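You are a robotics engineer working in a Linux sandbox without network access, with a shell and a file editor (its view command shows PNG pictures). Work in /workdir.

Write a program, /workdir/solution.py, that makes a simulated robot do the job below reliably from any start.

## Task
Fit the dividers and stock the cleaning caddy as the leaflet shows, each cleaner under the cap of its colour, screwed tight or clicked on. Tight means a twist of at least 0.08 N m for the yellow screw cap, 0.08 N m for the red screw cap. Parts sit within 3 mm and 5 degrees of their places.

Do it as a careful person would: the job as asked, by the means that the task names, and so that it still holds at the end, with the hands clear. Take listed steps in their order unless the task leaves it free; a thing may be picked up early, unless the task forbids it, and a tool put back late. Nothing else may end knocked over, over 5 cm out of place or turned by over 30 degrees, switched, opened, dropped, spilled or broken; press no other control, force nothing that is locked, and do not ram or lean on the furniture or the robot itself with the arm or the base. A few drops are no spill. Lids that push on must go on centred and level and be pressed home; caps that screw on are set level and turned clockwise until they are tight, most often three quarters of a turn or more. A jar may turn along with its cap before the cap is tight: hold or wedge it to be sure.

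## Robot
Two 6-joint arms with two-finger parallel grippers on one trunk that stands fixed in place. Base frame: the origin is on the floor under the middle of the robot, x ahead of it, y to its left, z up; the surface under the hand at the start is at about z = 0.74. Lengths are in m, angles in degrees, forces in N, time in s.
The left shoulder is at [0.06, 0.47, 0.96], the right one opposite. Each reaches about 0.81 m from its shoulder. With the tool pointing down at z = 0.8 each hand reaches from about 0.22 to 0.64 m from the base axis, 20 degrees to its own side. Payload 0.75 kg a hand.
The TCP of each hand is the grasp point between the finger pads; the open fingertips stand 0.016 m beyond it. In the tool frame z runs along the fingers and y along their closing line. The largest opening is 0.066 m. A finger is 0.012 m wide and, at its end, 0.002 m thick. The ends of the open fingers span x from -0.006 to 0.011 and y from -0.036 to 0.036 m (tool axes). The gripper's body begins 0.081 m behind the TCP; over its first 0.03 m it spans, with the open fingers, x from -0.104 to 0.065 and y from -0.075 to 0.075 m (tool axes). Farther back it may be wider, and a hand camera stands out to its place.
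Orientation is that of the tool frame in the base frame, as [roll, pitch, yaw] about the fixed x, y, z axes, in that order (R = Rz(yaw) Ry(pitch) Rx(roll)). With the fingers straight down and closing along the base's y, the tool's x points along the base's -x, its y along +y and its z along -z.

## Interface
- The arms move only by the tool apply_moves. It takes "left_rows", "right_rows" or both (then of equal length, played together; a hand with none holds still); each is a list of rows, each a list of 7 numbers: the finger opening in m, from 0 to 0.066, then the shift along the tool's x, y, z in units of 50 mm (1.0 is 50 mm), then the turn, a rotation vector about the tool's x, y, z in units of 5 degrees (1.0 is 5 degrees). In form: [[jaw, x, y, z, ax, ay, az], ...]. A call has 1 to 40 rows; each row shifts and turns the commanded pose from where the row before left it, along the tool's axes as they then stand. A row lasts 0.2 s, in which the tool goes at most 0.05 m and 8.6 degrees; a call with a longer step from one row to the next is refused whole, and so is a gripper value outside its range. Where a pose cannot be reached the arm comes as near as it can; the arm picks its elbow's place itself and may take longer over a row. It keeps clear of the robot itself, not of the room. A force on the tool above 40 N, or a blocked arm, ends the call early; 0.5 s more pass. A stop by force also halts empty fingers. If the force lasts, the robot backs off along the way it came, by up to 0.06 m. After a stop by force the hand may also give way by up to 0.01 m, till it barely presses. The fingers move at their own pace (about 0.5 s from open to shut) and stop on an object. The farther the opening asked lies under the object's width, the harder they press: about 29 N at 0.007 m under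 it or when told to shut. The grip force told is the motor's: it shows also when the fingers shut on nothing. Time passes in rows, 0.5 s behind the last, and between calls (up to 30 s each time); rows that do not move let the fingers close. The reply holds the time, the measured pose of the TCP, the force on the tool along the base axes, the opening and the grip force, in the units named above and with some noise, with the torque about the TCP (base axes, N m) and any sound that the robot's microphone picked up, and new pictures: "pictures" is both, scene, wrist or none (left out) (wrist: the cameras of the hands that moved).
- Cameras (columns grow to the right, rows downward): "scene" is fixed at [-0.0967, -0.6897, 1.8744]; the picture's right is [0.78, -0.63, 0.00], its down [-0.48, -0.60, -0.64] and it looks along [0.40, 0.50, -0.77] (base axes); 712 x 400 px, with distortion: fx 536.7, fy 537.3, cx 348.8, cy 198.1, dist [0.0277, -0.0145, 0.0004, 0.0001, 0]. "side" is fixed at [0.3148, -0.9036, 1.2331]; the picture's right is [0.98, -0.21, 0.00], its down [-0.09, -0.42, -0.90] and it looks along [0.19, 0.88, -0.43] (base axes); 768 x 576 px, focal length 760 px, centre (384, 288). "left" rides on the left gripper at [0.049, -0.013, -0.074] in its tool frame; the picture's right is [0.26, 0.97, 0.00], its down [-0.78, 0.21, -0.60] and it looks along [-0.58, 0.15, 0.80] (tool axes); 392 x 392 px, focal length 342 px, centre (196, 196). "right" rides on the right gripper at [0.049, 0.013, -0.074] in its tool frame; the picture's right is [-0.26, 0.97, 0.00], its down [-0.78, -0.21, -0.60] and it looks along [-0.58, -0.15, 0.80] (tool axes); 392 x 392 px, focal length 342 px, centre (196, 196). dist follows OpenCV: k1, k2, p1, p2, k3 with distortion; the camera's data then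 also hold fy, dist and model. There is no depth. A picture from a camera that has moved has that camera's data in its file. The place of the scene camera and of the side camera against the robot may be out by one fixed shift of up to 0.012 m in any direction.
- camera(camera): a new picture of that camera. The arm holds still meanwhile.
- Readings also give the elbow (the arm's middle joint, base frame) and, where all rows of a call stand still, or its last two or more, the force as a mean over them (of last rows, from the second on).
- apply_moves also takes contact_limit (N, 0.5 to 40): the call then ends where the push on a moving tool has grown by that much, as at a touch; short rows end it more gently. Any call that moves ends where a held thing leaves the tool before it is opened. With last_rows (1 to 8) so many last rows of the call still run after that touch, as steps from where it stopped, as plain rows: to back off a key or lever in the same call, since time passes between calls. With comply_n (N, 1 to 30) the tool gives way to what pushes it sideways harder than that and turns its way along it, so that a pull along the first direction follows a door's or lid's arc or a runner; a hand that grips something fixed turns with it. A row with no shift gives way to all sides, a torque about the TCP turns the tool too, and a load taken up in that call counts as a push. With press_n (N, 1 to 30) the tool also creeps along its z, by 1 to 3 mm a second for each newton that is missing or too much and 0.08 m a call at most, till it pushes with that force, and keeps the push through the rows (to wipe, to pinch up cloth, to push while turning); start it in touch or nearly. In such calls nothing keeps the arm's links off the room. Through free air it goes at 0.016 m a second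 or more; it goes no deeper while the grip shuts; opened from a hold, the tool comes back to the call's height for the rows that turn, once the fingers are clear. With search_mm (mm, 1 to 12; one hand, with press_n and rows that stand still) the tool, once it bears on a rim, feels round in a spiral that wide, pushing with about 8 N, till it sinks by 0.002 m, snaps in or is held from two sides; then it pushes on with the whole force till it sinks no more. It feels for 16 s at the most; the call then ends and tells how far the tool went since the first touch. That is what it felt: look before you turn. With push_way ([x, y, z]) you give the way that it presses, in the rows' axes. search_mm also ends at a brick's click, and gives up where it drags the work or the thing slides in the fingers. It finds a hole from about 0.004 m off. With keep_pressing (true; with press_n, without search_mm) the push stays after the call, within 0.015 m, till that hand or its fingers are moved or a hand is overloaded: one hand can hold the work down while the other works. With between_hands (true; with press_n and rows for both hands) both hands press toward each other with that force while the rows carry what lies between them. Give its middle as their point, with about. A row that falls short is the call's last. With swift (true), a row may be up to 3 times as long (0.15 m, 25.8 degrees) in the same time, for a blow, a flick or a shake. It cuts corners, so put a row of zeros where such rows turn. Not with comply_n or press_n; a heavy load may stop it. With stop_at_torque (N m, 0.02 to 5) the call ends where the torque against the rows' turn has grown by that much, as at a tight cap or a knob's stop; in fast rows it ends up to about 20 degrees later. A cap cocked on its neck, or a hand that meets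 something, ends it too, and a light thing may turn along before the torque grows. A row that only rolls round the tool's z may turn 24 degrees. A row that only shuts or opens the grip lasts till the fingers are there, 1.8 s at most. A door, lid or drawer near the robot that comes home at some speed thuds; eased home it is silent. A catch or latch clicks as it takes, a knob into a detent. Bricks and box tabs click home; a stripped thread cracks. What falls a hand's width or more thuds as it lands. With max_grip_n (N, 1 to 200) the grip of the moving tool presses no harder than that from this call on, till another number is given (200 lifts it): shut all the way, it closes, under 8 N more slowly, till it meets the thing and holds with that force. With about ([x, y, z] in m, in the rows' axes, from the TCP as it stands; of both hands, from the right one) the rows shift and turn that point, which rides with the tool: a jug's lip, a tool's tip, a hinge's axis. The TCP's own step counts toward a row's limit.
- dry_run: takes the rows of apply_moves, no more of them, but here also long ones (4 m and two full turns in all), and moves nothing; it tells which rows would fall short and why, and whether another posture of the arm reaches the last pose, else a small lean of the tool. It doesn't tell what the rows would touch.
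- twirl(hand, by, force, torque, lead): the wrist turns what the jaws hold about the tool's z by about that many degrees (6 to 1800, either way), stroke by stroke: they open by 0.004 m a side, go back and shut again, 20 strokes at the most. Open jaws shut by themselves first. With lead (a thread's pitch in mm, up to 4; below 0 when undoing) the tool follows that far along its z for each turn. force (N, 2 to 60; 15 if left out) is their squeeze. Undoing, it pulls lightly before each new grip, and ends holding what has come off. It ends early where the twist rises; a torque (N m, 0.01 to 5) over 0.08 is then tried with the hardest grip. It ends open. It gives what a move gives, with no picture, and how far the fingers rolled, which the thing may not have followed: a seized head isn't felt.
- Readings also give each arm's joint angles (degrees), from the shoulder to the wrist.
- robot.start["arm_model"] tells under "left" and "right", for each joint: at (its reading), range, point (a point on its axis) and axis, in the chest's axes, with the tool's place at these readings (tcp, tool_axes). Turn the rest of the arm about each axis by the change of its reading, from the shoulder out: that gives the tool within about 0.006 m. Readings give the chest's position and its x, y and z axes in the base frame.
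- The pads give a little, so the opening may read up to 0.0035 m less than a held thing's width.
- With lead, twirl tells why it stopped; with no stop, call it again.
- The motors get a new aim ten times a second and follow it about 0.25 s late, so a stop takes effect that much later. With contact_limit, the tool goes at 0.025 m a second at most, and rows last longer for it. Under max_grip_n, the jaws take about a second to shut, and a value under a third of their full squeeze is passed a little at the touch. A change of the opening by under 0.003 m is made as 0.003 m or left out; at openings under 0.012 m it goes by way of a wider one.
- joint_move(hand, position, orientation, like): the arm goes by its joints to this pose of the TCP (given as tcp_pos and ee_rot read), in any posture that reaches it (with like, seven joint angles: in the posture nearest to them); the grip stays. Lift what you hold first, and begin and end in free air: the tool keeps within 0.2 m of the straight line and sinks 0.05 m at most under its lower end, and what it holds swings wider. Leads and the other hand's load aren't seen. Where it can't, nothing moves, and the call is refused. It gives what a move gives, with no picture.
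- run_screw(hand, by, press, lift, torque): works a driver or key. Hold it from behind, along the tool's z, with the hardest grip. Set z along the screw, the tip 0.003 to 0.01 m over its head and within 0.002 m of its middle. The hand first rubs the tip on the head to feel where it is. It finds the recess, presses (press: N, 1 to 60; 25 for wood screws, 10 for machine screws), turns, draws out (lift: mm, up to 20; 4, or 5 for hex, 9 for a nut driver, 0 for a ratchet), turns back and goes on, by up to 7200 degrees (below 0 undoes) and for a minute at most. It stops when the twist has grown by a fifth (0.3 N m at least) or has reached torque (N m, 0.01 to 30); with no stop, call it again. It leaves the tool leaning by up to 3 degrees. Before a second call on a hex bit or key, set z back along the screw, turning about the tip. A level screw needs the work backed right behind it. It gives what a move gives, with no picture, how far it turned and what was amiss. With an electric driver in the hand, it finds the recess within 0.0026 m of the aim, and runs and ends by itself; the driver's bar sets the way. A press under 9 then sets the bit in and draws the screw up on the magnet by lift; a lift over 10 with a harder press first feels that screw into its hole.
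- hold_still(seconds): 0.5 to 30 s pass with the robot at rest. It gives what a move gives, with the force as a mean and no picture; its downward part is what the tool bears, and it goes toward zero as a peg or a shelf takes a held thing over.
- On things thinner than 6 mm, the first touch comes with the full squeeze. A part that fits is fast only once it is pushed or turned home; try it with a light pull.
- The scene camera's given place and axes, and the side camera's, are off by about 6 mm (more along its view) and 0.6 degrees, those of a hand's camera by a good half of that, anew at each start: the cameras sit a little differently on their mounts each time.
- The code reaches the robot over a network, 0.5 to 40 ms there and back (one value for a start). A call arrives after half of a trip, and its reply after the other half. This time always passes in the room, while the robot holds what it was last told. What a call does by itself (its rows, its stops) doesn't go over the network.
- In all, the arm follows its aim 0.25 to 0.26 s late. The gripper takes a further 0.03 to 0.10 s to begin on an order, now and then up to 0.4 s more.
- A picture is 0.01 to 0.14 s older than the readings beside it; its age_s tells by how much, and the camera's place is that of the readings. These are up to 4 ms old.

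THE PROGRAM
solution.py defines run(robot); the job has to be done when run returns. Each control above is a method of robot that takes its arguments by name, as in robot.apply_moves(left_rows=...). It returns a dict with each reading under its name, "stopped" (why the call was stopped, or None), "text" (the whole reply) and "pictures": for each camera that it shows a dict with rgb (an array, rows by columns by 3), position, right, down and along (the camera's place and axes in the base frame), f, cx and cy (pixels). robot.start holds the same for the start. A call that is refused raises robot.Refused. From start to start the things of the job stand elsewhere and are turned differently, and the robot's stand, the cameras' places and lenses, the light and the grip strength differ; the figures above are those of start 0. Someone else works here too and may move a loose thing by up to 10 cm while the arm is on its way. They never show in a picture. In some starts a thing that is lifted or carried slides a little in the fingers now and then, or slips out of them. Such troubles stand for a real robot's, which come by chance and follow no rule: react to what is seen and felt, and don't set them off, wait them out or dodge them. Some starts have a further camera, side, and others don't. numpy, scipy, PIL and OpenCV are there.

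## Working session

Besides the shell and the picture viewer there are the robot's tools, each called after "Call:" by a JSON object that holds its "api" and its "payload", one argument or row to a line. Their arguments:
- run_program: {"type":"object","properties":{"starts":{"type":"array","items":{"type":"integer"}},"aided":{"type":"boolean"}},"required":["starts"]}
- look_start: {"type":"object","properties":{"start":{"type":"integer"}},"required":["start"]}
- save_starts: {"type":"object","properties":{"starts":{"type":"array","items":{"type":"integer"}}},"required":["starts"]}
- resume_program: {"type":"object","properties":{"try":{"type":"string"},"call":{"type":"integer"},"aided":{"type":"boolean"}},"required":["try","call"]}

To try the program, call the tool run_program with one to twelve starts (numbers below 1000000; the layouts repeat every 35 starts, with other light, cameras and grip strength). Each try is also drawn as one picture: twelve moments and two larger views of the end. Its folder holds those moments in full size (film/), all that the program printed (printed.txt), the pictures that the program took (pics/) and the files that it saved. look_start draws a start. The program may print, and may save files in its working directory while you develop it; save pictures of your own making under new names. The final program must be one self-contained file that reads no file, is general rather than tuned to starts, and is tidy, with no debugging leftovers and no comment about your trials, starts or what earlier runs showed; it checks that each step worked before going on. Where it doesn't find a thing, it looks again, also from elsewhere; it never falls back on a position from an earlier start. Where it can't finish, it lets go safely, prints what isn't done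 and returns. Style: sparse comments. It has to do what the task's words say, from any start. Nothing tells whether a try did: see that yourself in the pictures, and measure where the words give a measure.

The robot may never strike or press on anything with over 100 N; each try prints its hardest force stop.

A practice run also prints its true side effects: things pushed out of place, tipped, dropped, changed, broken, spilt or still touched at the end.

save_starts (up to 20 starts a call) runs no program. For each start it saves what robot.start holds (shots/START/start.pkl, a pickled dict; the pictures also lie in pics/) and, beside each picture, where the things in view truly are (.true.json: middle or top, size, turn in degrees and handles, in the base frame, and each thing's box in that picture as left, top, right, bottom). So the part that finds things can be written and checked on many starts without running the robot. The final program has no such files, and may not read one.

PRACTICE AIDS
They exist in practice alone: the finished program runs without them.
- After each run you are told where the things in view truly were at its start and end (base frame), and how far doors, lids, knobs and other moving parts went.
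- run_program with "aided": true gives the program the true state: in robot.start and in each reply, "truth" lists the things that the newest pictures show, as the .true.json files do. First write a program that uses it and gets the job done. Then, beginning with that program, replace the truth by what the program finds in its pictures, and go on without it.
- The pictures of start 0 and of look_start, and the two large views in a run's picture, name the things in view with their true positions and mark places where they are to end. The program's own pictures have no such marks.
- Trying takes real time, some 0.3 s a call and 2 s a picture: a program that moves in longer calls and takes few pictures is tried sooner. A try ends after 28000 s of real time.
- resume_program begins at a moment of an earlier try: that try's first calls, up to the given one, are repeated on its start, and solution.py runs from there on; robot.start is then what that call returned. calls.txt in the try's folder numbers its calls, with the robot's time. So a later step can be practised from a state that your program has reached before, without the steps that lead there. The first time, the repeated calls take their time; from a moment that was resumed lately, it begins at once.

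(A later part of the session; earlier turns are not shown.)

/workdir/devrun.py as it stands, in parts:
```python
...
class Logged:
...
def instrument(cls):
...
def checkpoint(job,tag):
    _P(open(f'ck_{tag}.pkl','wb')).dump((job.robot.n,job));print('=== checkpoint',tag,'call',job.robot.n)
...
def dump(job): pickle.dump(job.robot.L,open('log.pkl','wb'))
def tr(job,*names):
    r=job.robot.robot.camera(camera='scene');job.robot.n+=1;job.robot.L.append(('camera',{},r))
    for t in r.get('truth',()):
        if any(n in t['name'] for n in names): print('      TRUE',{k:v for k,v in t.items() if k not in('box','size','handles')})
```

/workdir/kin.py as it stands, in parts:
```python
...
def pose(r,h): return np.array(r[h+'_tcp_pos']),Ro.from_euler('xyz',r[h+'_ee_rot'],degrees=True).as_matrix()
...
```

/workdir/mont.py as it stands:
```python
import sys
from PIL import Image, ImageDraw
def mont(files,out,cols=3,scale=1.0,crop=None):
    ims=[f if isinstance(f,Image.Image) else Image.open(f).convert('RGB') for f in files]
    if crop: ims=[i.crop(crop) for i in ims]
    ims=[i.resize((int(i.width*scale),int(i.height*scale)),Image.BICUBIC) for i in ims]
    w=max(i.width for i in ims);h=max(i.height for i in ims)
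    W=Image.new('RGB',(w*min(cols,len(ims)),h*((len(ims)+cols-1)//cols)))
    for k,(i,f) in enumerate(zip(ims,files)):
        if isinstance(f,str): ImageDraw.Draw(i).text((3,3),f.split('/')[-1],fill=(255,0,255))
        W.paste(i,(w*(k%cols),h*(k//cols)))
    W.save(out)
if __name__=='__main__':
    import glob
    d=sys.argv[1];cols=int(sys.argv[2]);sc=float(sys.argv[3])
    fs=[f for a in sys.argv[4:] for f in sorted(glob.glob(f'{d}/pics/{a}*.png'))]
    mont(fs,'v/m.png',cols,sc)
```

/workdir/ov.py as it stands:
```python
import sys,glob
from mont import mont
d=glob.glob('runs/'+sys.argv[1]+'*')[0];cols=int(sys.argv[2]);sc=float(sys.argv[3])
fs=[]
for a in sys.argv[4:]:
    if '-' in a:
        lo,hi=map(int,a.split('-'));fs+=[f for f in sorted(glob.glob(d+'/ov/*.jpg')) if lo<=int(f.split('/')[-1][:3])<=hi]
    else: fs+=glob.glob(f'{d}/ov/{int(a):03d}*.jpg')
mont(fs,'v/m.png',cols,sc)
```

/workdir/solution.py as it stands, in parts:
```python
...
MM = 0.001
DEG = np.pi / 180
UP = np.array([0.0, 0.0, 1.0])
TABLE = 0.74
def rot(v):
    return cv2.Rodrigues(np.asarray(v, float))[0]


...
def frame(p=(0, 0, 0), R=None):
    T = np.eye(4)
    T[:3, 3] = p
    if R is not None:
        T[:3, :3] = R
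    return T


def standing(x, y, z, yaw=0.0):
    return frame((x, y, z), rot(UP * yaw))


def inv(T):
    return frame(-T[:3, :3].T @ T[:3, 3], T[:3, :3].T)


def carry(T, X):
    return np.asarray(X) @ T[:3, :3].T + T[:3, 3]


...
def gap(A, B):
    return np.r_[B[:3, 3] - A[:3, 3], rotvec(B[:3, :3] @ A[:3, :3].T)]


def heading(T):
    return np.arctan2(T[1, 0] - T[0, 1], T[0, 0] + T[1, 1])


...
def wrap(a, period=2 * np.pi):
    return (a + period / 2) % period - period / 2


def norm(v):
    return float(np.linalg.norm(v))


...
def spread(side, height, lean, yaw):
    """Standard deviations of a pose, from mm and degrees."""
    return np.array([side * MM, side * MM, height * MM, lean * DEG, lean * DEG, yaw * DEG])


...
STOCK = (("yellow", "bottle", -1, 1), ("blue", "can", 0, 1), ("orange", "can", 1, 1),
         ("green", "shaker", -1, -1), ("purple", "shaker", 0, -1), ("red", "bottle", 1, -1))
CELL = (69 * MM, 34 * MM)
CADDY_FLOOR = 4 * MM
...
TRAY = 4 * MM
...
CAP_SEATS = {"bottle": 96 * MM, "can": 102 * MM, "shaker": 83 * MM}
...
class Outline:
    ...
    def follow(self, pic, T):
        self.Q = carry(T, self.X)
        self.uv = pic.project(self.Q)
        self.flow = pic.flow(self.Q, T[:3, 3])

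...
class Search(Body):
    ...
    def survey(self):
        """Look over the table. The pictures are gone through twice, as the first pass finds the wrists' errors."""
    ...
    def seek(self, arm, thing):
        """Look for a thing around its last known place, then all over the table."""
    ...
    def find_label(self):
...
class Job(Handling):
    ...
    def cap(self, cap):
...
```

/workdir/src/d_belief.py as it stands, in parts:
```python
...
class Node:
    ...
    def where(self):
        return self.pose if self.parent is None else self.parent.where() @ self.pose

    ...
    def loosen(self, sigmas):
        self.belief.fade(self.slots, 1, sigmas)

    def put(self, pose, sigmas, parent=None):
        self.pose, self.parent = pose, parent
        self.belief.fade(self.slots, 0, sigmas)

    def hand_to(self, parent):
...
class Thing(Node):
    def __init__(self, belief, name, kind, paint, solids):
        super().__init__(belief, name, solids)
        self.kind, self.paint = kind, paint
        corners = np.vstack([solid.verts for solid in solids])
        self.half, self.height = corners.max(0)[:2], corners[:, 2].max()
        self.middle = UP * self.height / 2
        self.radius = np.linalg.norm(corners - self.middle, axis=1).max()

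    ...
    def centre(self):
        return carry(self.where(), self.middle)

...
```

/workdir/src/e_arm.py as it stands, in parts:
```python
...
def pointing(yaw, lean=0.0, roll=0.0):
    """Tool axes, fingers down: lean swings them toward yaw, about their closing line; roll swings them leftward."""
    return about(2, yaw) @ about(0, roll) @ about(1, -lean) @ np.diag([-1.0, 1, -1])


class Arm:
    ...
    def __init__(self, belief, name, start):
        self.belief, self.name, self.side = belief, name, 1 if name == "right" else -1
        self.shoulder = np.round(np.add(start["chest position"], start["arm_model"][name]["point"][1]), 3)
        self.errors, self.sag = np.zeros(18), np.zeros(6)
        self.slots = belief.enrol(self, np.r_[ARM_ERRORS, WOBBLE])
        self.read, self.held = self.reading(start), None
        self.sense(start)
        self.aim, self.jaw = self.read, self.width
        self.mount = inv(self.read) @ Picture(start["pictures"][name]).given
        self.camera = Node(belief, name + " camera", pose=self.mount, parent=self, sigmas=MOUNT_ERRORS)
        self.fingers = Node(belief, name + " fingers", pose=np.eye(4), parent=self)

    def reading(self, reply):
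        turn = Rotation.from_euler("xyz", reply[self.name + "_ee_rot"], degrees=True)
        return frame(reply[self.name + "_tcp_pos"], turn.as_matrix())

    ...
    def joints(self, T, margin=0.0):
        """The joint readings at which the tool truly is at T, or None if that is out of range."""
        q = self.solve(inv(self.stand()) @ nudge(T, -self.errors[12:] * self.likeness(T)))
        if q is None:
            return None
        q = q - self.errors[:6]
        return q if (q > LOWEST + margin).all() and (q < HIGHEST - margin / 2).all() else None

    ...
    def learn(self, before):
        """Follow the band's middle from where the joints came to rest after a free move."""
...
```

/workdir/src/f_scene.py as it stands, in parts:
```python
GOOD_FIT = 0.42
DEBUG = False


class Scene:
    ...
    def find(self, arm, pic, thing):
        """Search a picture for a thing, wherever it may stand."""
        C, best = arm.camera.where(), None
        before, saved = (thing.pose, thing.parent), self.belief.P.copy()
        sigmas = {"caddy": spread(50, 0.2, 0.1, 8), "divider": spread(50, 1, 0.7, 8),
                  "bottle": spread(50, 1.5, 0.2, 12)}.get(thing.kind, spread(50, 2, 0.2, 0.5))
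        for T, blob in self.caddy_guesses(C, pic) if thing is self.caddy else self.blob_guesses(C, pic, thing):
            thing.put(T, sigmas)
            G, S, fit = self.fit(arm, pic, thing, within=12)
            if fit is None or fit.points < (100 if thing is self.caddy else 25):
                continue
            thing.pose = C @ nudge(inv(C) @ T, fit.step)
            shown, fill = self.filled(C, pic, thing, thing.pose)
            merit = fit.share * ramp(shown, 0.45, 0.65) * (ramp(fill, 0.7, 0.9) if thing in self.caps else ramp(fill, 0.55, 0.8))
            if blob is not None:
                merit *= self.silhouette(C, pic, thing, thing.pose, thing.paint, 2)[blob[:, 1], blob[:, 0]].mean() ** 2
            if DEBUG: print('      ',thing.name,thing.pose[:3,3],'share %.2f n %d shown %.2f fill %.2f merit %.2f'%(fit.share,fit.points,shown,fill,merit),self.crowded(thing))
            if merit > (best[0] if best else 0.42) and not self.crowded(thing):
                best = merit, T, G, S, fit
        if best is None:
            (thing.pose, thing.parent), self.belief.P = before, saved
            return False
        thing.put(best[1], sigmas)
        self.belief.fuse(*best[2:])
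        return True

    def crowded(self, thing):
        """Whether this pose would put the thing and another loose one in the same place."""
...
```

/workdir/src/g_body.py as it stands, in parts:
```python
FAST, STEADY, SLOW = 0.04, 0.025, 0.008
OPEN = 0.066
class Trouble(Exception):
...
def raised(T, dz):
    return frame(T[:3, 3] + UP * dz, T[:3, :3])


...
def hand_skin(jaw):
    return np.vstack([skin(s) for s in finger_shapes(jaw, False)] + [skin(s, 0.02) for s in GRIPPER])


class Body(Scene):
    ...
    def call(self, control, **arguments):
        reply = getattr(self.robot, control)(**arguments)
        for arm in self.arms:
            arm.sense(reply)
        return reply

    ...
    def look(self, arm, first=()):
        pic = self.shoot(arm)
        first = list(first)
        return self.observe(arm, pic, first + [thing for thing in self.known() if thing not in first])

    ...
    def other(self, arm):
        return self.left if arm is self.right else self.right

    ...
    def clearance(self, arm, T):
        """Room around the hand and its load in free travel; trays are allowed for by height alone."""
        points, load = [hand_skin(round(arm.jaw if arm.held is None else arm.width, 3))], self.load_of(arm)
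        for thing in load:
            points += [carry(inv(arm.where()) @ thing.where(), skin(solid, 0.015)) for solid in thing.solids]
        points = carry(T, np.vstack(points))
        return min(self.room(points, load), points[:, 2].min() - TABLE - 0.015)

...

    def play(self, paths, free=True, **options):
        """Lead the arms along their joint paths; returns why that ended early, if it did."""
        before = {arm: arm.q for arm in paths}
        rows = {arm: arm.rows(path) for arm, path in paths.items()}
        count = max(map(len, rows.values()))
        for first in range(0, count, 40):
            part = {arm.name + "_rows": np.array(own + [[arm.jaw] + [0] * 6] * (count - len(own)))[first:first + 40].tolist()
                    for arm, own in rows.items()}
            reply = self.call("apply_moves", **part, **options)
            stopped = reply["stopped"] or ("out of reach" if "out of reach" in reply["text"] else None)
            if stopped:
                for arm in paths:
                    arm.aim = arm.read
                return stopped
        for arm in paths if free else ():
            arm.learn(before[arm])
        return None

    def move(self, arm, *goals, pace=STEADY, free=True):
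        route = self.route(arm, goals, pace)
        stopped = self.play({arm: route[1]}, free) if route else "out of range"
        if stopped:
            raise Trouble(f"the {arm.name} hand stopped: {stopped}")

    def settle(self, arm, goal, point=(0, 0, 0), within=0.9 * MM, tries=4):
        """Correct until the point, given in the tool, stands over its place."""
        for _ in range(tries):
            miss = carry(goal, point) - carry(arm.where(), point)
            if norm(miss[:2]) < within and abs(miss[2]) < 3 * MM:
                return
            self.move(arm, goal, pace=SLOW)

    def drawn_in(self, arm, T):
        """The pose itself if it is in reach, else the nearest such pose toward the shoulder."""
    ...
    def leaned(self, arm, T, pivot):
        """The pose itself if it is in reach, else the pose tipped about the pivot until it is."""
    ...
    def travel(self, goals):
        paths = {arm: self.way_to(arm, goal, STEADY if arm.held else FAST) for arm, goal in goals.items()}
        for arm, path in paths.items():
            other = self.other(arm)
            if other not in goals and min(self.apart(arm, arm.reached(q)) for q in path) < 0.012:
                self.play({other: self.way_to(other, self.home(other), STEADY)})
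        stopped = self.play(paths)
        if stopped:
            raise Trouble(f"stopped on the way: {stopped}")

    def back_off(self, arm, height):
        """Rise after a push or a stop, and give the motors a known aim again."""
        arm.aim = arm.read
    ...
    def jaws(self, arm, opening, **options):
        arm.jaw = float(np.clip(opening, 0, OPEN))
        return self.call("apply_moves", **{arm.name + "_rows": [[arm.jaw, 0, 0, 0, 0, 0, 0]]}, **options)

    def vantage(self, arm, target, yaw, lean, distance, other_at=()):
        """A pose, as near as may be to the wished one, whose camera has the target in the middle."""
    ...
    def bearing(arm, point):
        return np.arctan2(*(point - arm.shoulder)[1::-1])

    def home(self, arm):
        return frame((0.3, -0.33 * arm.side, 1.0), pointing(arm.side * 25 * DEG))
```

View /workdir/v/m.png

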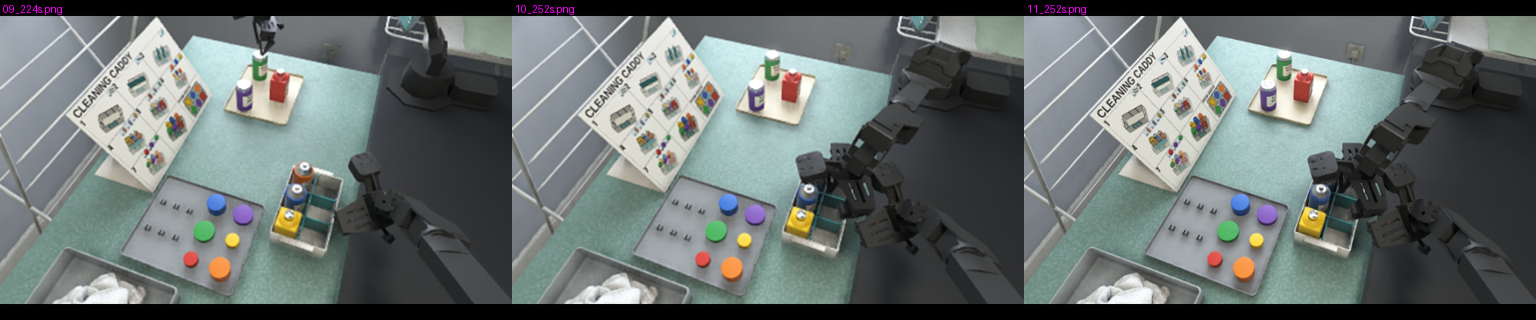

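```bash
cd /workdir
cat > build.py <<'E'
import glob,sys
def source(debug=True):
    s='\n\n'.join(open(f).read().rstrip()+'\n' for f in sorted(glob.glob('/workdir/src/*.py')))
    return s if debug else '\n'.join(l for l in s.split('\n') if not l.endswith('# dbg'))
if __name__=='__main__':
    s=source(len(sys.argv)>1)
    for extra in sys.argv[1:]: s+='\n\n'+open(extra).read()
    open('/workdir/solution.py','w').write(s);compile(s,'solution.py','exec');print(len(s.split('\n')),'lines')
E
python3 - <<'E'
s=open('src/f_scene.py').read()
s=s.replace('DEBUG = False\n','DEBUG = False  # dbg\n').replace("self.crowded(thing))\n            if merit","self.crowded(thing))  # dbg\n            if merit")
open('src/f_scene.py','w').write(s)
E
cat > src/i_handle.py <<'E'
PAD = np.array([1.5, 0, 6]) * MM
SQUEEZE = {"push cap": 14}
Grip = namedtuple("Grip", "cost tool point width opening")


def gripping(cost, point, R, width, opening):
    point = np.array(point, float)
    return Grip(cost, frame(point - R @ PAD, R), point, width, opening)


class Handling(Search):
    """Choosing grips, and picking things up and letting them go."""

    def cap_on(self, thing):
        return next((cap for cap in self.caps if cap.parent is thing), None)

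    def grips(self, arm, thing):
        """Ways to take a thing, as tool poses in the thing's frame."""
        if thing is self.caddy:
            for side, x, yaw, lean, roll in product((1, -1), (0, 12, -12), (0, 180), range(-10, 41, 10), (0, 5, -5, 10, -10)):
                yield gripping(abs(x) + abs(lean) + 5 * abs(roll), np.array([x, side * 67.7, 49]) * MM,
                               pointing(yaw * DEG, lean * DEG, roll * DEG), 3 * MM, 0.03)
        elif thing.kind == "divider":
            spots = (0, 18, 55, 70, 82) if thing is self.dividers[0] else (18, 32, 45)
            for x, side, yaw, lean, roll in product(spots, (1, -1), (0, 180), range(0, 41, 10), range(-36, 37, 3)):
                yield gripping(0.12 * x + 0.3 * lean + 2 * abs(roll), np.array([side * x, 0, 47]) * MM,
                               pointing(yaw * DEG, lean * DEG, roll * DEG), 3 * MM, 0.02)
        else:
            piece = self.cap_on(thing) or thing
            base, width = heading(thing.where()), 2 * piece.half[0]
            heights = {"bottle": (75, 80), "shaker": (76,), "can": (88,)}.get(piece.kind, (max(12, 700 * piece.height),))
            foot = 0 if piece is thing else piece.pose[2, 3]
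            yaws = base + np.arange(4) * np.pi / 2 if piece.kind == "bottle" else np.radians(np.arange(-180, 180, 15))
            leans = (0,) if thing.kind == "screw cap" else range(0, 36, 5)
            for height, yaw, lean, roll in product(heights, yaws, leans, (0, 3, -3) if piece in self.cleaners else (0,)):
                turn = abs(wrap(yaw - self.bearing(arm, thing.centre()))) / DEG
                yield gripping(height - heights[0] + lean + 6 * abs(roll) + 0.2 * turn, UP * (foot + height * MM),
                               pointing(yaw - base, lean * DEG, roll * DEG), width, min(OPEN, width + 0.018))

    def hand_room(self, T, jaw, thing):
        return self.room(carry(T, hand_skin(round(jaw, 3))), [thing, self.cap_on(thing)])

    def squared(self, thing, tool, point):
        """The tool's pose on the thing once the fingers have squeezed it square."""
        across = tool[:3, 1] * (1, 1, 0)
        if thing.kind in ("caddy", "divider", "bottle") and not self.cap_on(thing):
            across = np.rint(across / np.abs(across).max() * 0.7)
        turn = np.cross(tool[:3, 1], across / norm(across))
        R = rot(turn * np.arcsin(norm(turn)) / max(norm(turn), 1e-9)) @ tool[:3, :3]
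        return frame(point - R @ (carry(inv(tool), point) * (1, 0, 1)), R)

    def choose(self, arm, thing, places, lift, rise):
        """The easiest grip that has room and reach both where the thing stands and at one of its places."""
        T, options = thing.where(), []
        for grip in sorted(self.grips(arm, thing), key=lambda grip: grip.cost):
            if options and grip.cost > min(option[0] for option in options):
                break
            tool = T @ grip.tool
            if arm.joints(tool, 3 * DEG) is None or arm.joints(raised(tool, lift)) is None:
                continue
            spare = self.hand_room(tool, grip.opening, thing)
            held = self.squared(thing, grip.tool, grip.point)
            for extra, place in places if spare > MM else ():
                tool = place @ held
                if arm.joints(tool, 4 * DEG) is not None and arm.joints(raised(tool, rise), 2 * DEG) is not None:
                    room = spare if thing.kind == "divider" else min(spare, self.hand_room(tool, min(OPEN, grip.width + 0.01), thing))
                    if room > MM:
                        options.append((grip.cost + extra + 4 * max(0, 7 - room / MM), grip, place))
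        if not options:
            raise Trouble(f"no grip on the {thing.name} is in reach")
        return min(options, key=lambda option: option[0])[1:]

    def pick(self, arm, thing, grip, lift):
        hover = max(thing.height - grip.point[2], 0.008) + 0.03
        arm.jaw = OPEN
        self.travel({arm: self.drawn_in(arm, raised(thing.where() @ grip.tool, hover))})
        thing.loosen(spread(2, 0.2, 1.5 if thing.kind == "divider" else 0, 1))
        shares = self.look(arm, [thing])
        if max(shares.get(thing, 0), shares.get(self.cap_on(thing), 0)) < GOOD_FIT:
            raise Trouble(f"the {thing.name} is not where it was")
        arm.jaw = grip.opening
        tool = self.leaned(arm, thing.where() @ grip.tool, carry(thing.where(), grip.point))
        self.move(arm, self.drawn_in(arm, raised(tool, hover - 0.014)), pace=SLOW)
        self.move(arm, tool, pace=SLOW)
        self.settle(arm, tool, within=1.5 * MM, tries=2)
        self.jaws(arm, 0, max_grip_n=SQUEEZE.get((self.cap_on(thing) or thing).kind, 200))
        if not grip.width - 5 * MM < arm.width < grip.width + 6 * MM or arm.width < MM:
            raise Trouble(f"the fingers missed the {thing.name}")
        thing.hand_to(arm)
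        thing.pose, arm.held, arm.gripped = inv(self.squared(thing, inv(thing.pose), grip.point)), thing, arm.width
        thing.loosen(spread(1.5, 1.5, 2, 1.5))
        self.move(arm, self.drawn_in(arm, raised(arm.where(), lift)), pace=0.015)

    def holding(self, arm, pose):
        """The tool's pose that puts its load at this pose."""
        return self.leaned(arm, pose @ inv(arm.held.pose), pose[:3, 3])

    def release(self, arm, parent):
        thing, arm.held = arm.held, None
        thing.hand_to(parent)
        self.jaws(arm, arm.width + 0.011)
        return thing

    def let_go(self, arm, parent, height=0.05):
        self.release(arm, parent)
        self.move(arm, self.drawn_in(arm, raised(arm.where(), height)), pace=0.015)
        self.jaws(arm, OPEN)

    def stand(self, thing, z, sigmas):
        thing.put(standing(*thing.pose[:2, 3], z, heading(thing.pose)), sigmas, thing.parent)

    def post(self, eye, target, worker_at):
        """Send the free hand to watch the other one's work."""
        eye.jaw = OPEN
        yaw = self.bearing(eye, target) + eye.side * 5 * DEG
        self.travel({eye: self.vantage(eye, target, yaw, 12 * DEG, 0.25, worker_at)})
E
cat > src/j_job.py <<'E'
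BENCH = standing(0.3, 0.03, TABLE, -np.pi / 2)
ATTEMPTS = 5


class Job(Handling):
    """The leaflet's steps."""

    def __init__(self, robot):
        super().__init__(robot)
        self.done = set()

    def hand_for(self, thing):
        return self.left if thing in self.caps + self.dividers else self.right

    def fetch_caddy(self, caddy):
        """Bring the caddy to where both hands reach it upright, its label to the front."""
        arm, eye = self.right, self.left
        for _ in range(4):
            off = gap(caddy.where(), BENCH)
            turn = wrap(heading(BENCH) - heading(caddy.where()))
            if arm.held is None and norm(off[:2]) < 0.012 and abs(turn) < 6 * DEG:
                return
            places = [(200 * share, standing(*BENCH[:3, 3] + (0.05 * share, -0.1 * share, 0), heading(BENCH) - share * turn))
                      for share in (0, 0.3, 0.6, 1)]
            grip, place = self.choose(arm, caddy, places, 0.03, 0.03)
            self.travel({eye: self.home(eye)})
            self.pick(arm, caddy, grip, 0.03)
            routes = []
            for x, y, lift in product((0.34, 0.38, 0.3), (-0.04, -0.09, 0.02), (0.03, 0.05)):
                vias = [standing(x, y, TABLE + lift, heading(T)) for T in (caddy.where(), place)] + [raised(place, lift)]
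                route = self.route(arm, [self.holding(arm, T) for T in vias], STEADY)
                if route:
                    routes.append((min(0.01, *(self.clearance(arm, T) for T in route[0])), route[1]))
            if not routes:
                raise Trouble("the caddy has no way to go")
            print('   caddy room',max(r[0] for r in routes))  # dbg
            self.follow({arm: max(routes, key=lambda route: route[0])[1]})
            self.post(eye, caddy.centre(), [arm.where(), self.holding(arm, place)])
            self.look(eye, [caddy])
            self.move(arm, self.holding(arm, raised(place, 0.008)), pace=SLOW)
            self.look(eye, [caddy])
            self.move(arm, self.holding(arm, place), pace=0.005, free=False)
            self.let_go(arm, None)
            self.stand(caddy, TABLE, spread(3, 0.2, 0.1, 2))
            if self.look(eye, [caddy]).get(caddy, 0) < GOOD_FIT:
                raise Trouble("the caddy is not seen where it was set down")
        raise Trouble("the caddy is not at the work place")

    def host(self, part):
        return self.cleaners[self.caps.index(part)] if part in self.caps else self.caddy

    def seats(self, part):
        """The poses that a part may take on its host, each with a cost."""
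        if part is self.dividers[0]:
            return [(0, standing(0, 0, CADDY_FLOOR, yaw)) for yaw in (0, np.pi)]
        if part in self.dividers:
            side = 1 if part is self.dividers[1] else -1
            return [(0, standing(side * CELL[0] / 2, 0, CADDY_FLOOR, yaw)) for yaw in (np.pi / 2, -np.pi / 2)]
        yaw = heading(part.where()) - heading(self.host(part).where())
        if part in self.caps:
            return [(0.05 * abs(turn), standing(0, 0, CAP_SEATS[self.host(part).kind], yaw + turn * DEG))
                    for turn in range(-90, 91, 15)]
        _, _, column, row = STOCK[self.cleaners.index(part)]
        if part.kind == "bottle":
            yaw -= wrap(yaw, np.pi / 2)
        return [(100 * abs(turn), standing(column * CELL[0], row * CELL[1], CADDY_FLOOR, yaw + turn * np.pi / 2))
                for turn in (0, 1, -1)]

    def off(self, part, seat):
        return gap(self.host(part).where() @ seat, part.where())

    def over(self, arm, seat, height):
        return self.holding(arm, self.host(arm.held).where() @ raised(seat, height))

    def watch(self, part):
        """Both cameras look at a part and its host."""
        first = [self.caddy, self.host(part), part]
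        seen = [self.look(arm, dict.fromkeys(first)) for arm in self.arms]
        found = {thing for shares in seen for thing, share in shares.items() if share > GOOD_FIT}
        if any(thing.parent is self.caddy for thing in found - {part}):
            found.add(self.caddy)
        for thing in first[1:]:
            if thing not in found and self.cap_on(thing) not in found:
                raise Trouble(f"the {thing.name} is not seen where it should be")

    def bring(self, arm, part, lift, rise):
        """Pick a part up and hold it over its seat, with the other hand watching."""
        host = self.host(part)
        if arm.held is None:
            grip, place = self.choose(arm, part, [(cost, host.where() @ seat) for cost, seat in self.seats(part)], lift, rise)
            print('grip',part.name,grip.point/MM,'cost %.0f'%grip.cost,Rotation.from_matrix((part.where()@grip.tool)[:3,:3]).as_euler('xyz',degrees=True))  # dbg
            part.seat = inv(host.where()) @ place
            self.pick(arm, part, grip, lift)
        tool = self.over(arm, part.seat, 0)
        target = carry(host.where() @ part.seat, UP * (0.06 if host is self.caddy else 0))
        self.post(self.other(arm), target, [tool, raised(tool, rise)])
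        self.travel({arm: self.over(arm, part.seat, rise)})
        return part.seat

    def line_up(self, arm, seat, height, within):
        part = arm.held
        for k in range(5):
            self.watch(part)
            off = self.off(part, raised(seat, height))
            print('   off',off/U)  # dbg
            if off[2] < 4 * MM and norm(off[:2]) < within * (1 + k / 5) and norm(off[3:]) < (1.5 + k) * DEG:
                return
            self.move(arm, self.over(arm, seat, height), pace=SLOW)
            self.settle(arm, self.over(arm, seat, height), part.pose[:3, 3], within * 0.7)
        raise Trouble(f"the {part.name} does not come over its place")

    def fit_divider(self, divider):
        arm = self.left
        seat = self.bring(arm, divider, 0.04, 0.075)
        self.line_up(arm, seat, 0.065, 1.3 * MM)
        for height in (0.045, 0.02, 0.0):
            self.move(arm, self.over(arm, seat, height), pace=0.005, free=False)
            self.caddy.loosen(spread(1, 0, 0, 0.5))
            divider.loosen(spread(0.5, 0.5, 1, 1))
            self.watch(divider)
            off = self.off(divider, seat)
            print('   off',off/U)  # dbg
            if off[2] > height + 0.012:
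                raise Trouble(f"the {divider.name} does not go down")
        self.let_go(arm, self.caddy)
        divider.put(seat, spread(2, 2, 1.5, 1.5), self.caddy)
        self.watch(divider)
        print('   END off',self.off(divider,seat)/U)  # dbg
        divider.put(seat, spread(0.4, 0.3, 0.4, 0.2), self.caddy)

    def stock(self, cleaner):
        """Stand a cleaner in its cell, or in the middle of it if it is there already."""
        for _ in range(3):
            arm = self.left if self.cap_on(cleaner) else self.right
            if self.in_cell(cleaner):
                seat = self.bring(arm, cleaner, 0.007, 0.007)
            else:
                seat = self.bring(arm, cleaner, 0.03, 0.075)
                self.line_up(arm, seat, 0.072, 3 * MM)
                self.move(arm, self.over(arm, seat, 0.007), pace=0.012)
            self.line_up(arm, seat, 0.005, 1.1 * MM)
            self.move(arm, self.over(arm, seat, -0.001), pace=0.004, free=False)
            print('   off',self.off(cleaner,seat)/U)  # dbg
            self.let_go(arm, self.caddy, 0.06)
            self.stand(cleaner, CADDY_FLOOR, spread(2, 0.3, 0.2, 3))
            self.watch(cleaner)
            if self.centred(cleaner):
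                return
        raise Trouble(f"the {cleaner.name} is not in the middle of its cell")

    def in_cell(self, cleaner):
        off = self.off(cleaner, self.seats(cleaner)[0][1])
        return norm(off[:2]) < 0.015 and off[2] < 0.02

    def centred(self, cleaner):
        off = self.off(cleaner, self.seats(cleaner)[0][1])
        print('   END off',cleaner.name,off/U)  # dbg
        return norm(off[:2]) < 1.9 * MM and abs(off[5]) < 2.5 * DEG

    def close(self, cap):
        arm, cleaner = self.left, self.host(cap)
        above = cleaner.height - CAP_SEATS[cleaner.kind]
        seat = self.bring(arm, cap, 0.03, above + 0.015)
        self.line_up(arm, seat, above + 0.005, 0.8 * MM)
        self.move(arm, self.over(arm, seat, 0.0), pace=0.003, free=False)
        cleaner.loosen(spread(1, 0, 0.5, 1))
        cap.loosen(spread(0.5, 1, 1, 0))
        self.watch(cap)
        print('   off',self.off(cap,seat)/U); tr(self,cap.paint)  # dbg
        if cap.kind == "screw cap":
            self.call("twirl", hand=arm.name, by=720, force=15, torque=0.15, lead=3)
            arm.jaw, arm.held = arm.width, None
            self.stand(cleaner, CADDY_FLOOR, spread(3, 0.3, 0.2, 15))
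        else:
            self.call("apply_moves", left_rows=[[arm.jaw] + [0] * 6] * 20, press_n=25)
            tr(self,cap.paint)  # dbg
            arm.aim = arm.read
            self.release(arm, cleaner)
            self.stand(cleaner, CADDY_FLOOR, spread(3, 0.3, 0.2, 1))
        cap.put(seat, spread(1, 3, 2, 0), cleaner)
        self.back_off(arm, 0.04)
        self.jaws(arm, OPEN)
        self.watch(cap)
        print('   END off',self.off(cap,seat)/U); tr(self,cap.paint,'caddy')  # dbg
        if not self.centred(cleaner):
            self.stock(cleaner)
            tr(self,cap.paint,'caddy')  # dbg

    def recover(self, thing):
        """Come clear of whatever went wrong, and find the thing again unless it is still held."""
        for arm in self.arms:
            arm.aim = arm.read if arm.upset else arm.aim
            if arm.held and abs(arm.width - arm.gripped) > min(4 * MM, 0.6 * arm.gripped):
                print(f"the {arm.held.name} slipped out")
                lost, arm.held = arm.held, None
                lost.hand_to(None)
                self.stand(lost, TABLE + TRAY, spread(10, 2, 0.2, 10))
            if arm.held is None:
                self.jaws(arm, arm.width + 0.011)
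            self.back_off(arm, 0.03 if arm.where()[2, 3] > 0.88 else 0.06)
            if arm.held is None:
                self.jaws(arm, OPEN)
        if not any(arm.held for arm in self.arms):
            self.seek(self.hand_for(thing), thing)

    def attempt(self, step, thing):
        for _ in range(ATTEMPTS):
            try:
                step(thing)
                self.done.add(thing)
                return
            except Trouble as trouble:
                print(f"trying again: {trouble}")
                tr(self,thing.name.split()[0])  # dbg
                self.recover(thing)
        raise Trouble(f"gave up on the {thing.name}")

    def steps(self):
        return ([(self.fetch_caddy, self.caddy)] + [(self.fit_divider, part) for part in self.dividers]
                + [(self.stock, part) for part in self.cleaners] + [(self.close, part) for part in self.caps])

    def prepare(self):
        self.survey()
        for thing in self.things:
            if thing.pose is None:
                self.seek(self.hand_for(thing), thing)
        self.find_label()
E
python3 - <<'E'
s=open('src/g_body.py').read()
s=s.replace('''        stopped = self.play(paths)
        if stopped:
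            raise Trouble(f"stopped on the way: {stopped}")
''','''        self.follow(paths)
''')
s=s.replace('''        route = self.route(arm, goals, pace)
        stopped = self.play({arm: route[1]}, free) if route else "out of range"
        if stopped:
            raise Trouble(f"the {arm.name} hand stopped: {stopped}")
''','''        route = self.route(arm, goals, pace)
        if route is None:
            raise Trouble(f"the {arm.name} hand does not reach that far")
        self.follow({arm: route[1]}, free)
''')
s=s.replace('''    def play(self, paths, free=True, **options):
        """Lead the arms along their joint paths; returns why that ended early, if it did."""''','''    def follow(self, paths, free=True):
        """Lead the arms along their joint paths."""''').replace('**part, **options)','**part)')
s=s.replace('''                return stopped
        for arm in paths if free else ():
            arm.learn(before[arm])
        return None
''','''                raise Trouble(f"stopped on the way: {stopped}")
        for arm in paths if free else ():
            arm.learn(before[arm])
''').replace('self.play({other','self.follow({other')
open('src/g_body.py','w').write(s)
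s=open('src/j_job.py').read()
s=s.replace("            arm.aim = arm.read if arm.upset else arm.aim\n","")
open('src/j_job.py','w').write(s)
s=open('src/d_belief.py').read()
s=s.replace("self.kind, self.paint = kind, paint","self.kind, self.paint, self.seat = kind, paint, None")
open('src/d_belief.py','w').write(s)
s=open('src/e_arm.py').read()
s=s.replace("self.read, self.held = self.reading(start), None","self.read, self.held, self.gripped = self.reading(start), None, 0.0")
open('src/e_arm.py','w').write(s)
s=open('devrun.py').read()
s=s[:s.index('def tr(')]+'''def tr(job,*names):
    if 'truth' not in job.robot.start: return
    r=job.robot.robot.camera(camera='scene');job.robot.n+=1;job.robot.L.append(('camera',{},r))
    for t in r.get('truth',()):
        if any(n in t['name'] for n in names): print('      TRUE',*[v if k in('name','centre') else f'{k}={v}' for k,v in t.items() if k not in('box','size','handles')])
'''
open('devrun.py','w').write(s)
E
cat > x1.py <<'E'
def run(robot):
    instrument(Job);job=Job(Logged(robot))
    try:
        out=sys.stdout;sys.stdout=open('quiet.txt','w');job.prepare();sys.stdout=out
        for step,thing in job.steps(): job.attempt(step,thing);checkpoint(job,thing.name.replace(' ',''))
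    finally: dump(job)
E
python3 build.py devrun.py x1.py
```

```text
1580 lines
```

Call:
{"api": "run_program", "payload": {
  "starts": [2],
  "aided": true
}}

```text
start 2: the program crashed; ended at 159 s after 182 calls; force stops 0; side effects: divider short0 is still touched; picture: runs/014_start2/film.png
truly, at the start (base frame, m): cleaning caddy middle [0.52, -0.1, 0.771], turned -90.0 degrees; long divider middle [0.668, 0.17, 0.772], turned -90.0 degrees; short divider middle [0.628, 0.17, 0.772], turned -90.0 degrees; short divider middle [0.588, 0.17, 0.772], turned -90.0 degrees; yellow bottle middle [0.488, -0.46, 0.8], turned -87.0 degrees; blue can middle [0.479, -0.3, 0.807], turned -87.0 degrees; orange can middle [0.58, -0.374, 0.807], turned -87.0 degrees; green shaker middle [0.584, -0.454, 0.792], turned -87.0 degrees; purple shaker middle [0.575, -0.294, 0.792], turned -87.0 degrees; red bottle middle [0.484, -0.38, 0.8], turned -87.0 degrees; yellow screw cap middle [0.432, 0.337, 0.749], turned -36.0 degrees; blue spray cap middle [0.526, 0.092, 0.76], turned -90.0 degrees; orange spray cap middle [0.438, 0.249, 0.76], turned 91.0 degrees; green shaker lid middle [0.526, 0.17, 0.751], turned -90.0 degrees; purple shaker lid middle [0.448, 0.092, 0.751], turned -90.0 degrees; red screw cap middle [0.526, 0.248, 0.753], turned -90.0 degrees
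truly, at the end (base frame, m): cleaning caddy middle [0.298, 0.036, 0.771], turned -90.0 degrees; long divider middle [0.298, 0.036, 0.772], turned -90.0 degrees; short divider middle [0.298, 0.0, 0.84], turned 0.0 degrees; short divider middle [0.599, 0.168, 0.772], turned -91.0 degrees; yellow bottle middle [0.488, -0.46, 0.8], turned -87.0 degrees; blue can middle [0.479, -0.3, 0.807], turned -87.0 degrees; orange can middle [0.58, -0.374, 0.807], turned -87.0 degrees; green shaker middle [0.584, -0.454, 0.792], turned -87.0 degrees; purple shaker middle [0.575, -0.294, 0.792], turned -87.0 degrees; red bottle middle [0.484, -0.38, 0.8], turned -87.0 degrees; yellow screw cap middle [0.432, 0.337, 0.749], turned -36.0 degrees; blue spray cap middle [0.532, 0.093, 0.76], turned -93.0 degrees; orange spray cap middle [0.447, 0.25, 0.76], turned 90.0 degrees; green shaker lid middle [0.533, 0.171, 0.751], turned -90.0 degrees; purple shaker lid middle [0.456, 0.094, 0.751], turned -90.0 degrees; red screw cap middle [0.533, 0.249, 0.753], turned -90.0 degrees
.51   0.76  -1.68   0.48  -0.18  -0.21]
   [173] left sees caddy:0.91 long_divid:0.72
   [174] right sees caddy:0.67 short_divi:0.98 long_divid:0.82 short_divi:0.96 blue_cap:1.00 orange_cap:1.00 green_cap:1.00 purple_cap:0.89
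   off [ -0.22   1.19  18.31   0.71   0.36   0.48]
[175] 154s 4  l [0.2527, -0.0038, 0.8064] w0.0016 g32.8 F[1.7, 0.1, 1.5]  ["left hand out of reach, approached as far as the arm can: row 4 (row 4: the arm would meet the robot's body; short by 0.005 m and 0.0 degrees)"]
trying again: stopped on the way: out of reach
      TRUE short divider [0.299, 0.004, 0.777] yaw=0.0 tilt=1 foot_top_z=[0.749, 0.806]
      TRUE short divider [0.599, 0.168, 0.772] yaw=-91.0 tilt=0 foot_top_z=[0.744, 0.8]
[177] 155s 4  l [0.2534, -0.0063, 0.8696] w0.0016 g32.8 F[1.5, -0.2, -3.5]  
        miss [  0.59  -2.76   2.87  -0.49   0.13  -0.47]
[178] 156s joint_move {'hand': 'left', 'position': [0.2552847165392455, -0.010487298027544455, 0.8819579341309607], 'orientation': [179.4015702415034, 34.320742676173545, 175.19897232291046], 'like': [80.11339119788475, 33.51253888232661, 0.0, 84.60478164246723, -38.65155719896245, 60.676816064164505, 94.31239469807751]} l [0.2533, -0.006, 0.8699] w0.0016 g33.1 F[-0.8, 2.7, -1.1]  
[179] 157s 1  r [0.1928, -0.1716, 0.9194] w0.066 g0.1 F[0.4, 0.9, 1.4]  
[180] 158s 3  r [0.1919, -0.1673, 0.9571] w0.066 g0.2 F[0.9, 0.7, -2.8]  
        miss [  0.66   3.96   7.42   1.02  -0.49   0.10]
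[181] 158s joint_move {'hand': 'right', 'position': [0.19302275720840478, -0.16367039011064904, 0.9660789633375484], 'orientation': [173.24766402445806, 23.455100934135746, -122.29100742735163], 'like': [63.96162375615514, -14.97083479306154, 0.0, 129.4373652602081, 6.037105332032367, 43.153072513215776, 1.407299614134888]} r [0.192, -0.1671, 0.9572] w0.066 g0.2 F[0.8, 1.4, -1.2]  
[182] 159s 1  r [0.192, -0.1671, 0.9572] w0.066 g0.1 F[1.1, 1.3, -1.2]  
Traceback (most recent call last):
  File "solution.py", line 1578, in run
    for step,thing in job.steps(): job.attempt(step,thing);checkpoint(job,thing.name.replace(' ',''))
                                   ~~~~~~~~~~~^^^^^^^^^^^^
  File "solution.py", line 1513, in attempt
    raise Trouble(f"gave up on the {thing.name}")
<run_path>.Trouble: gave up on the short divider 1
```

```bash
cd /workdir && grep -E "grip|off|check|trying|caddy room|meet" runs/014_start2/printed.txt | cut -c1-210 | head -50; grep -E "^\[(2[0-9]|3[0-9]|4[0-9])\]" runs/014_start2/printed.txt | cut -c1-150
```

```text
[19] 21s 1 {'max_grip_n': 200} r [0.4524, -0.1055, 0.7993] w0.0024 g32.8 F[1.6, 0.7, -0.6]  
   caddy room 0.01
=== checkpoint caddy call 30
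grip long divider [ 82.00   0.00  47.00] cost 40 [167.57  19.50  84.94]
[37] 42s 1 {'max_grip_n': 200} l [0.6659, 0.249, 0.7923] w0.0028 g33.1 F[5.3, -2.4, -0.1]  
   off [ -0.32   2.26  10.48  -0.00  -0.63  -0.05]
   off [ -0.83   0.10   0.32  -0.11   0.28   0.03]
   off [ -0.19   0.31  44.62   0.07   0.31   0.07]
   off [ -0.83  -0.64  20.75  -0.27   0.16  -0.04]
   off [ -0.10  -2.23   2.98  -0.66  -0.17  -0.18]
   END off [  0.45  -1.17   0.40  -0.80  -0.23  -0.27]
=== checkpoint longdivider call 60
grip short divider 1 [ 45.00   0.00  47.00] cost 17 [176.88  19.74  87.89]
[67] 72s 1 {'max_grip_n': 200} l [0.6333, 0.208, 0.8021] w0.002 g33.0 F[5.4, -2.4, 0.1]  
trying again: stopped on the way: stopped in row 3 (left hand): the held thing left the tool; the commanded pose is now the measured one
grip short divider 1 [ 45.00   0.00  47.00] cost 20 [176.55  29.95  86.46]
[86] 91s 1 {'max_grip_n': 200} l [0.6358, 0.2155, 0.7924] w0.002 g33.0 F[7.6, -2.8, 1.3]  
   off [ -0.63  -2.76  12.82  -1.04   0.11   0.12]
   off [  0.49  -0.27   0.27  -0.02  -0.08   0.30]
   off [  0.22   0.67  43.57   0.39  -0.10   0.37]
   off [ -0.27   0.98  18.67   0.77   0.11   0.14]
[105] 109s 4  l [0.2513, -0.0018, 0.8056] w0.0016 g32.7 F[-0.8, -1.4, 0.6]  ["left hand out of reach, approached as far as the arm can: row 4 (row 4: the arm would meet the robot's body; short by 0.005 m and 0.
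trying again: stopped on the way: out of reach
   off [  2.05   0.73  11.83  -0.89  -0.35  -0.00]
   off [ -0.01  -0.02  -0.61   0.10   0.23   0.16]
   off [  0.38   0.20  45.11   0.32  -0.18   0.50]
   off [  0.25   0.54  20.56   0.41  -0.16   0.04]
[130] 125s 5  l [0.2515, -0.0052, 0.8057] w0.0016 g33.4 F[0.5, -0.1, 0.6]  ["left hand out of reach, approached as far as the arm can: row 5 (row 5: the arm would meet the robot's body; short by 0.005 m and 0.0
trying again: stopped on the way: out of reach
   off [  1.33   1.35  12.21  -1.25  -0.37  -0.28]
   off [  0.67  -0.50   2.10  -0.23  -0.08  -0.02]
   off [ -0.26   0.36  41.65   0.47  -0.09   0.06]
   off [ -1.34  -0.73  20.02   0.78  -0.28   0.34]
[153] 140s 4  l [0.251, -0.0047, 0.8063] w0.0016 g32.8 F[0.1, -2.2, 0.8]  ["left hand out of reach, approached as far as the arm can: row 3 (row 3: the arm would meet the robot's body; short by 0.003 m and 0.0 
trying again: stopped on the way: out of reach
   off [  0.78   2.33   7.08   0.02  -0.40   0.11]
   off [  0.64  -1.14   0.01  -0.07  -0.05   0.04]
   off [  0.75   1.01  43.41   0.46  -0.15   0.23]
   off [ -0.22   1.19  18.31   0.71   0.36   0.48]
[175] 154s 4  l [0.2527, -0.0038, 0.8064] w0.0016 g32.8 F[1.7, 0.1, 1.5]  ["left hand out of reach, approached as far as the arm can: row 4 (row 4: the arm would meet the robot's body; short by 0.005 m and 0.0 
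trying again: stopped on the way: out of reach
    for step,thing in job.steps(): job.attempt(step,thing);checkpoint(job,thing.name.replace(' ',''))
[20] 22s 3  r [0.4517, -0.1058, 0.8253] w0.0024 g33.2 F[0.9, 0.3, -5.5]  
[21] 26s 13  r [0.2287, 0.0279, 0.8289] w0.0024 g33.1 F[-1.1, -3.8, -2.1]  
[22] 28s 7  l [0.1832, 0.2036, 0.9153] w0.066 g0.1 F[0.3, -0.9, 2.1]  
[24] 30s 4  r [0.2321, 0.0275, 0.803] w0.0024 g33.2 F[0.9, -0.6, -1.1]  
[26] 31s 2  r [0.2309, 0.0279, 0.7986] w0.0024 g33.2 F[-0.1, -4.0, 4.6]  
[27] 32s 1  r [0.2294, 0.0293, 0.7966] w0.0136 g0.0 F[-0.8, -0.7, 0.8]  
[28] 33s 4  r [0.2294, 0.0316, 0.8517] w0.0136 g0.1 F[0.0, 1.3, -1.9]  
[29] 34s 1  r [0.2294, 0.0319, 0.8527] w0.066 g0.1 F[1.2, 2.3, -1.9]  
[31] 38s 13  l [0.6664, 0.2472, 0.8295] w0.066 g0.0 F[-6.9, 3.3, 0.0]  
[33] 39s 2  l [0.6653, 0.2505, 0.8101] w0.02 g0.1 F[3.5, -1.0, -0.4]  
[34] 40s 3  l [0.6643, 0.2502, 0.7909] w0.02 g0.1 F[2.4, -0.1, 1.8]  
[35] 41s 1  l [0.6683, 0.2485, 0.7968] w0.02 g0.1 F[3.7, -0.7, -1.9]  
[36] 41s 1  l [0.6664, 0.2492, 0.7924] w0.02 g0.0 F[9.6, -4.4, -2.7]  
[37] 42s 1 {'max_grip_n': 200} l [0.6659, 0.249, 0.7923] w0.0028 g33.1 F[5.3, -2.4, -0.1]  
[38] 43s 3  l [0.6667, 0.2482, 0.8346] w0.0016 g32.7 F[-0.2, 0.2, -2.8]  
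[39] 48s 21  r [0.234, -0.0876, 0.8867] w0.066 g0.0 F[2.5, 3.9, -1.6]  
[40] 53s 20  l [0.2957, 0.1222, 0.868] w0.0016 g32.9 F[0.4, -0.5, 2.0]  
[43] 54s 2  l [0.2969, 0.1201, 0.8579] w0.0016 g32.9 F[-2.0, 2.5, 1.0]  
[44] 55s 1  l [0.2954, 0.1197, 0.8577] w0.0016 g32.6 F[-2.6, 2.6, -0.9]  
[47] 57s 5  l [0.2948, 0.1205, 0.8371] w0.0016 g33.4 F[0.3, -0.5, 1.4]  
```

```bash
cd /workdir && sed -n '/checkpoint longdivider/,/^\[90\]/p' runs/014_start2/printed.txt | cut -c1-170 | grep -v joint_move | head -48; grep -E "^\[(72|73)\]" runs/014_start2/printed.txt | cut -c1-100; python3 ov.py 014 4 0.8 61-85
```

```text
=== checkpoint longdivider call 60
grip short divider 1 [ 45.00   0.00  47.00] cost 17 [176.88  19.74  87.89]
[61] 67s 9  l [0.6272, 0.2185, 0.8283] w0.0656 g0.0 F[-8.7, 2.9, 0.4]  
   [62] left sees short_divi:0.74 short_divi:0.73 blue_can:0.75 purple_sha:0.61 green_cap:0.46
[63] 68s 2  l [0.6334, 0.2079, 0.821] w0.0204 g0.1 F[-7.7, 2.1, 0.6]  
        miss [  0.34  -2.13   0.60   0.10  -0.20   0.02]
[64] 69s 4  l [0.6322, 0.2082, 0.793] w0.0204 g0.1 F[1.1, -0.2, 1.7]  
        miss [ -0.27  -1.67  -2.45  -0.16   0.28   0.06]
[65] 70s 1  l [0.6298, 0.21, 0.7897] w0.0204 g0.0 F[10.2, -3.9, -2.4]  
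        miss [ -2.52   0.13  -5.82   0.26   0.53   0.02]
[66] 71s 1  l [0.6331, 0.2082, 0.8014] w0.0204 g0.1 F[-0.5, -0.3, -1.5]  
        miss [  0.87  -1.65   5.96  -0.35  -0.49  -0.20]
[67] 72s 1 {'max_grip_n': 200} l [0.6333, 0.208, 0.8021] w0.002 g33.0 F[5.4, -2.4, 0.1]  
[68] 73s 3  l [0.6339, 0.2094, 0.8423] w0.0 g23.9 F[-7.6, 2.9, -0.9] stopped in row 3 (left hand): the held thing left the tool; the commanded pose is now the measured on
trying again: stopped on the way: stopped in row 3 (left hand): the held thing left the tool; the commanded pose is now the measured one
      TRUE short divider [0.636, 0.173, 0.772] yaw=-91.0 tilt=1 foot_top_z=[0.744, 0.8]
      TRUE short divider [0.597, 0.168, 0.772] yaw=-91.0 tilt=0 foot_top_z=[0.744, 0.8]
the short divider 1 slipped out
[70] 74s 1  l [0.6338, 0.2095, 0.8424] w0.0112 g0.2 F[1.6, -1.3, 0.5]  
[71] 76s 5  l [0.6283, 0.2172, 0.9083] w0.0112 g0.1 F[8.8, -3.5, 0.8]  
        miss [  3.62   3.30   5.79   0.50  -0.94  -0.13]
[73] 78s 1  l [0.6281, 0.2203, 0.9007] w0.066 g0.0 F[4.9, -1.7, 0.8]  
[74] 79s 1  r [0.2345, -0.0878, 0.8866] w0.066 g0.0 F[0.5, 0.3, -0.5]  
[75] 80s 3  r [0.2318, -0.0855, 0.9193] w0.066 g0.1 F[0.0, 0.5, -2.6]  
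        miss [ -1.56   1.69   2.36   0.66   0.40   0.18]
[77] 81s 1  r [0.2287, -0.0847, 0.9186] w0.066 g0.1 F[-0.3, 0.5, 0.9]  
[78] 84s 9  l [0.4613, 0.2139, 0.9888] w0.066 g0.0 F[5.1, -3.1, 0.7]  
   [79] left sees short_divi:0.93 short_divi:0.89 blue_cap:0.10 orange_cap:1.00 green_cap:0.91 purple_cap:0.84 red_cap:1.00
grip short divider 1 [ 45.00   0.00  47.00] cost 20 [176.55  29.95  86.46]
[80] 87s 10  l [0.6302, 0.2219, 0.8244] w0.066 g0.1 F[-8.3, 1.4, 1.5]  
   [81] left sees short_divi:0.67 short_divi:0.69 blue_can:0.48 purple_sha:0.52 green_cap:0.96
[82] 88s 2  l [0.6347, 0.2145, 0.8161] w0.02 g0.0 F[-8.1, 2.1, 1.4]  
        miss [ -0.45  -1.88   0.57  -0.09  -0.19  -0.22]
[83] 89s 4  l [0.632, 0.2162, 0.786] w0.02 g0.1 F[-4.3, 1.0, 1.5]  
        miss [ -2.51  -0.08  -4.70   0.04   0.58  -0.30]
[84] 90s 1  l [0.6325, 0.2166, 0.7855] w0.02 g0.0 F[3.1, -0.3, -1.9]  
        miss [ -1.99   0.32  -5.24   0.14   0.59   0.00]
[85] 90s 1  l [0.6348, 0.2162, 0.7914] w0.02 g0.0 F[1.3, -0.7, -1.9]  
        miss [  0.37  -0.07   0.64   0.09  -0.02   0.20]
[86] 91s 1 {'max_grip_n': 200} l [0.6358, 0.2155, 0.7924] w0.002 g33.0 F[7.6, -2.8, 1.3]  
[87] 93s 3  l [0.6382, 0.2149, 0.8365] w0.0016 g33.1 F[3.5, -0.9, -2.7]  
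        miss [  2.52  -0.83   4.15  -0.10  -0.70   0.00]
[88] 94s 3  r [0.1889, -0.1682, 0.9188] w0.066 g0.0 F[2.2, 1.8, -1.7]  
[89] 99s 23  l [0.2513, -0.0049, 0.8803] w0.0016 g33.1 F[0.3, 0.1, 1.0]  
   [90] left sees caddy:0.79 short_divi:0.89 long_divid:0.90
   [91] right sees caddy:0.64 short_divi:0.97 long_divid:0.97 short_divi:0.50 blue_cap:1.00
   off [ -0.63  -2.76  12.82  -1.04   0.11   0.12]
[92] 100s 2  l [0.252, -0.0041, 0.8681] w0.0016 g33.2 F[-0.1, -1.2, 1.1]  
[72] 77s joint_move {'hand': 'left', 'position': [0.6307779192143501, 0.22001254897046338, 0.9150582
[73] 78s 1  l [0.6281, 0.2203, 0.9007] w0.066 g0.0 F[4.9, -1.7, 0.8]  
```

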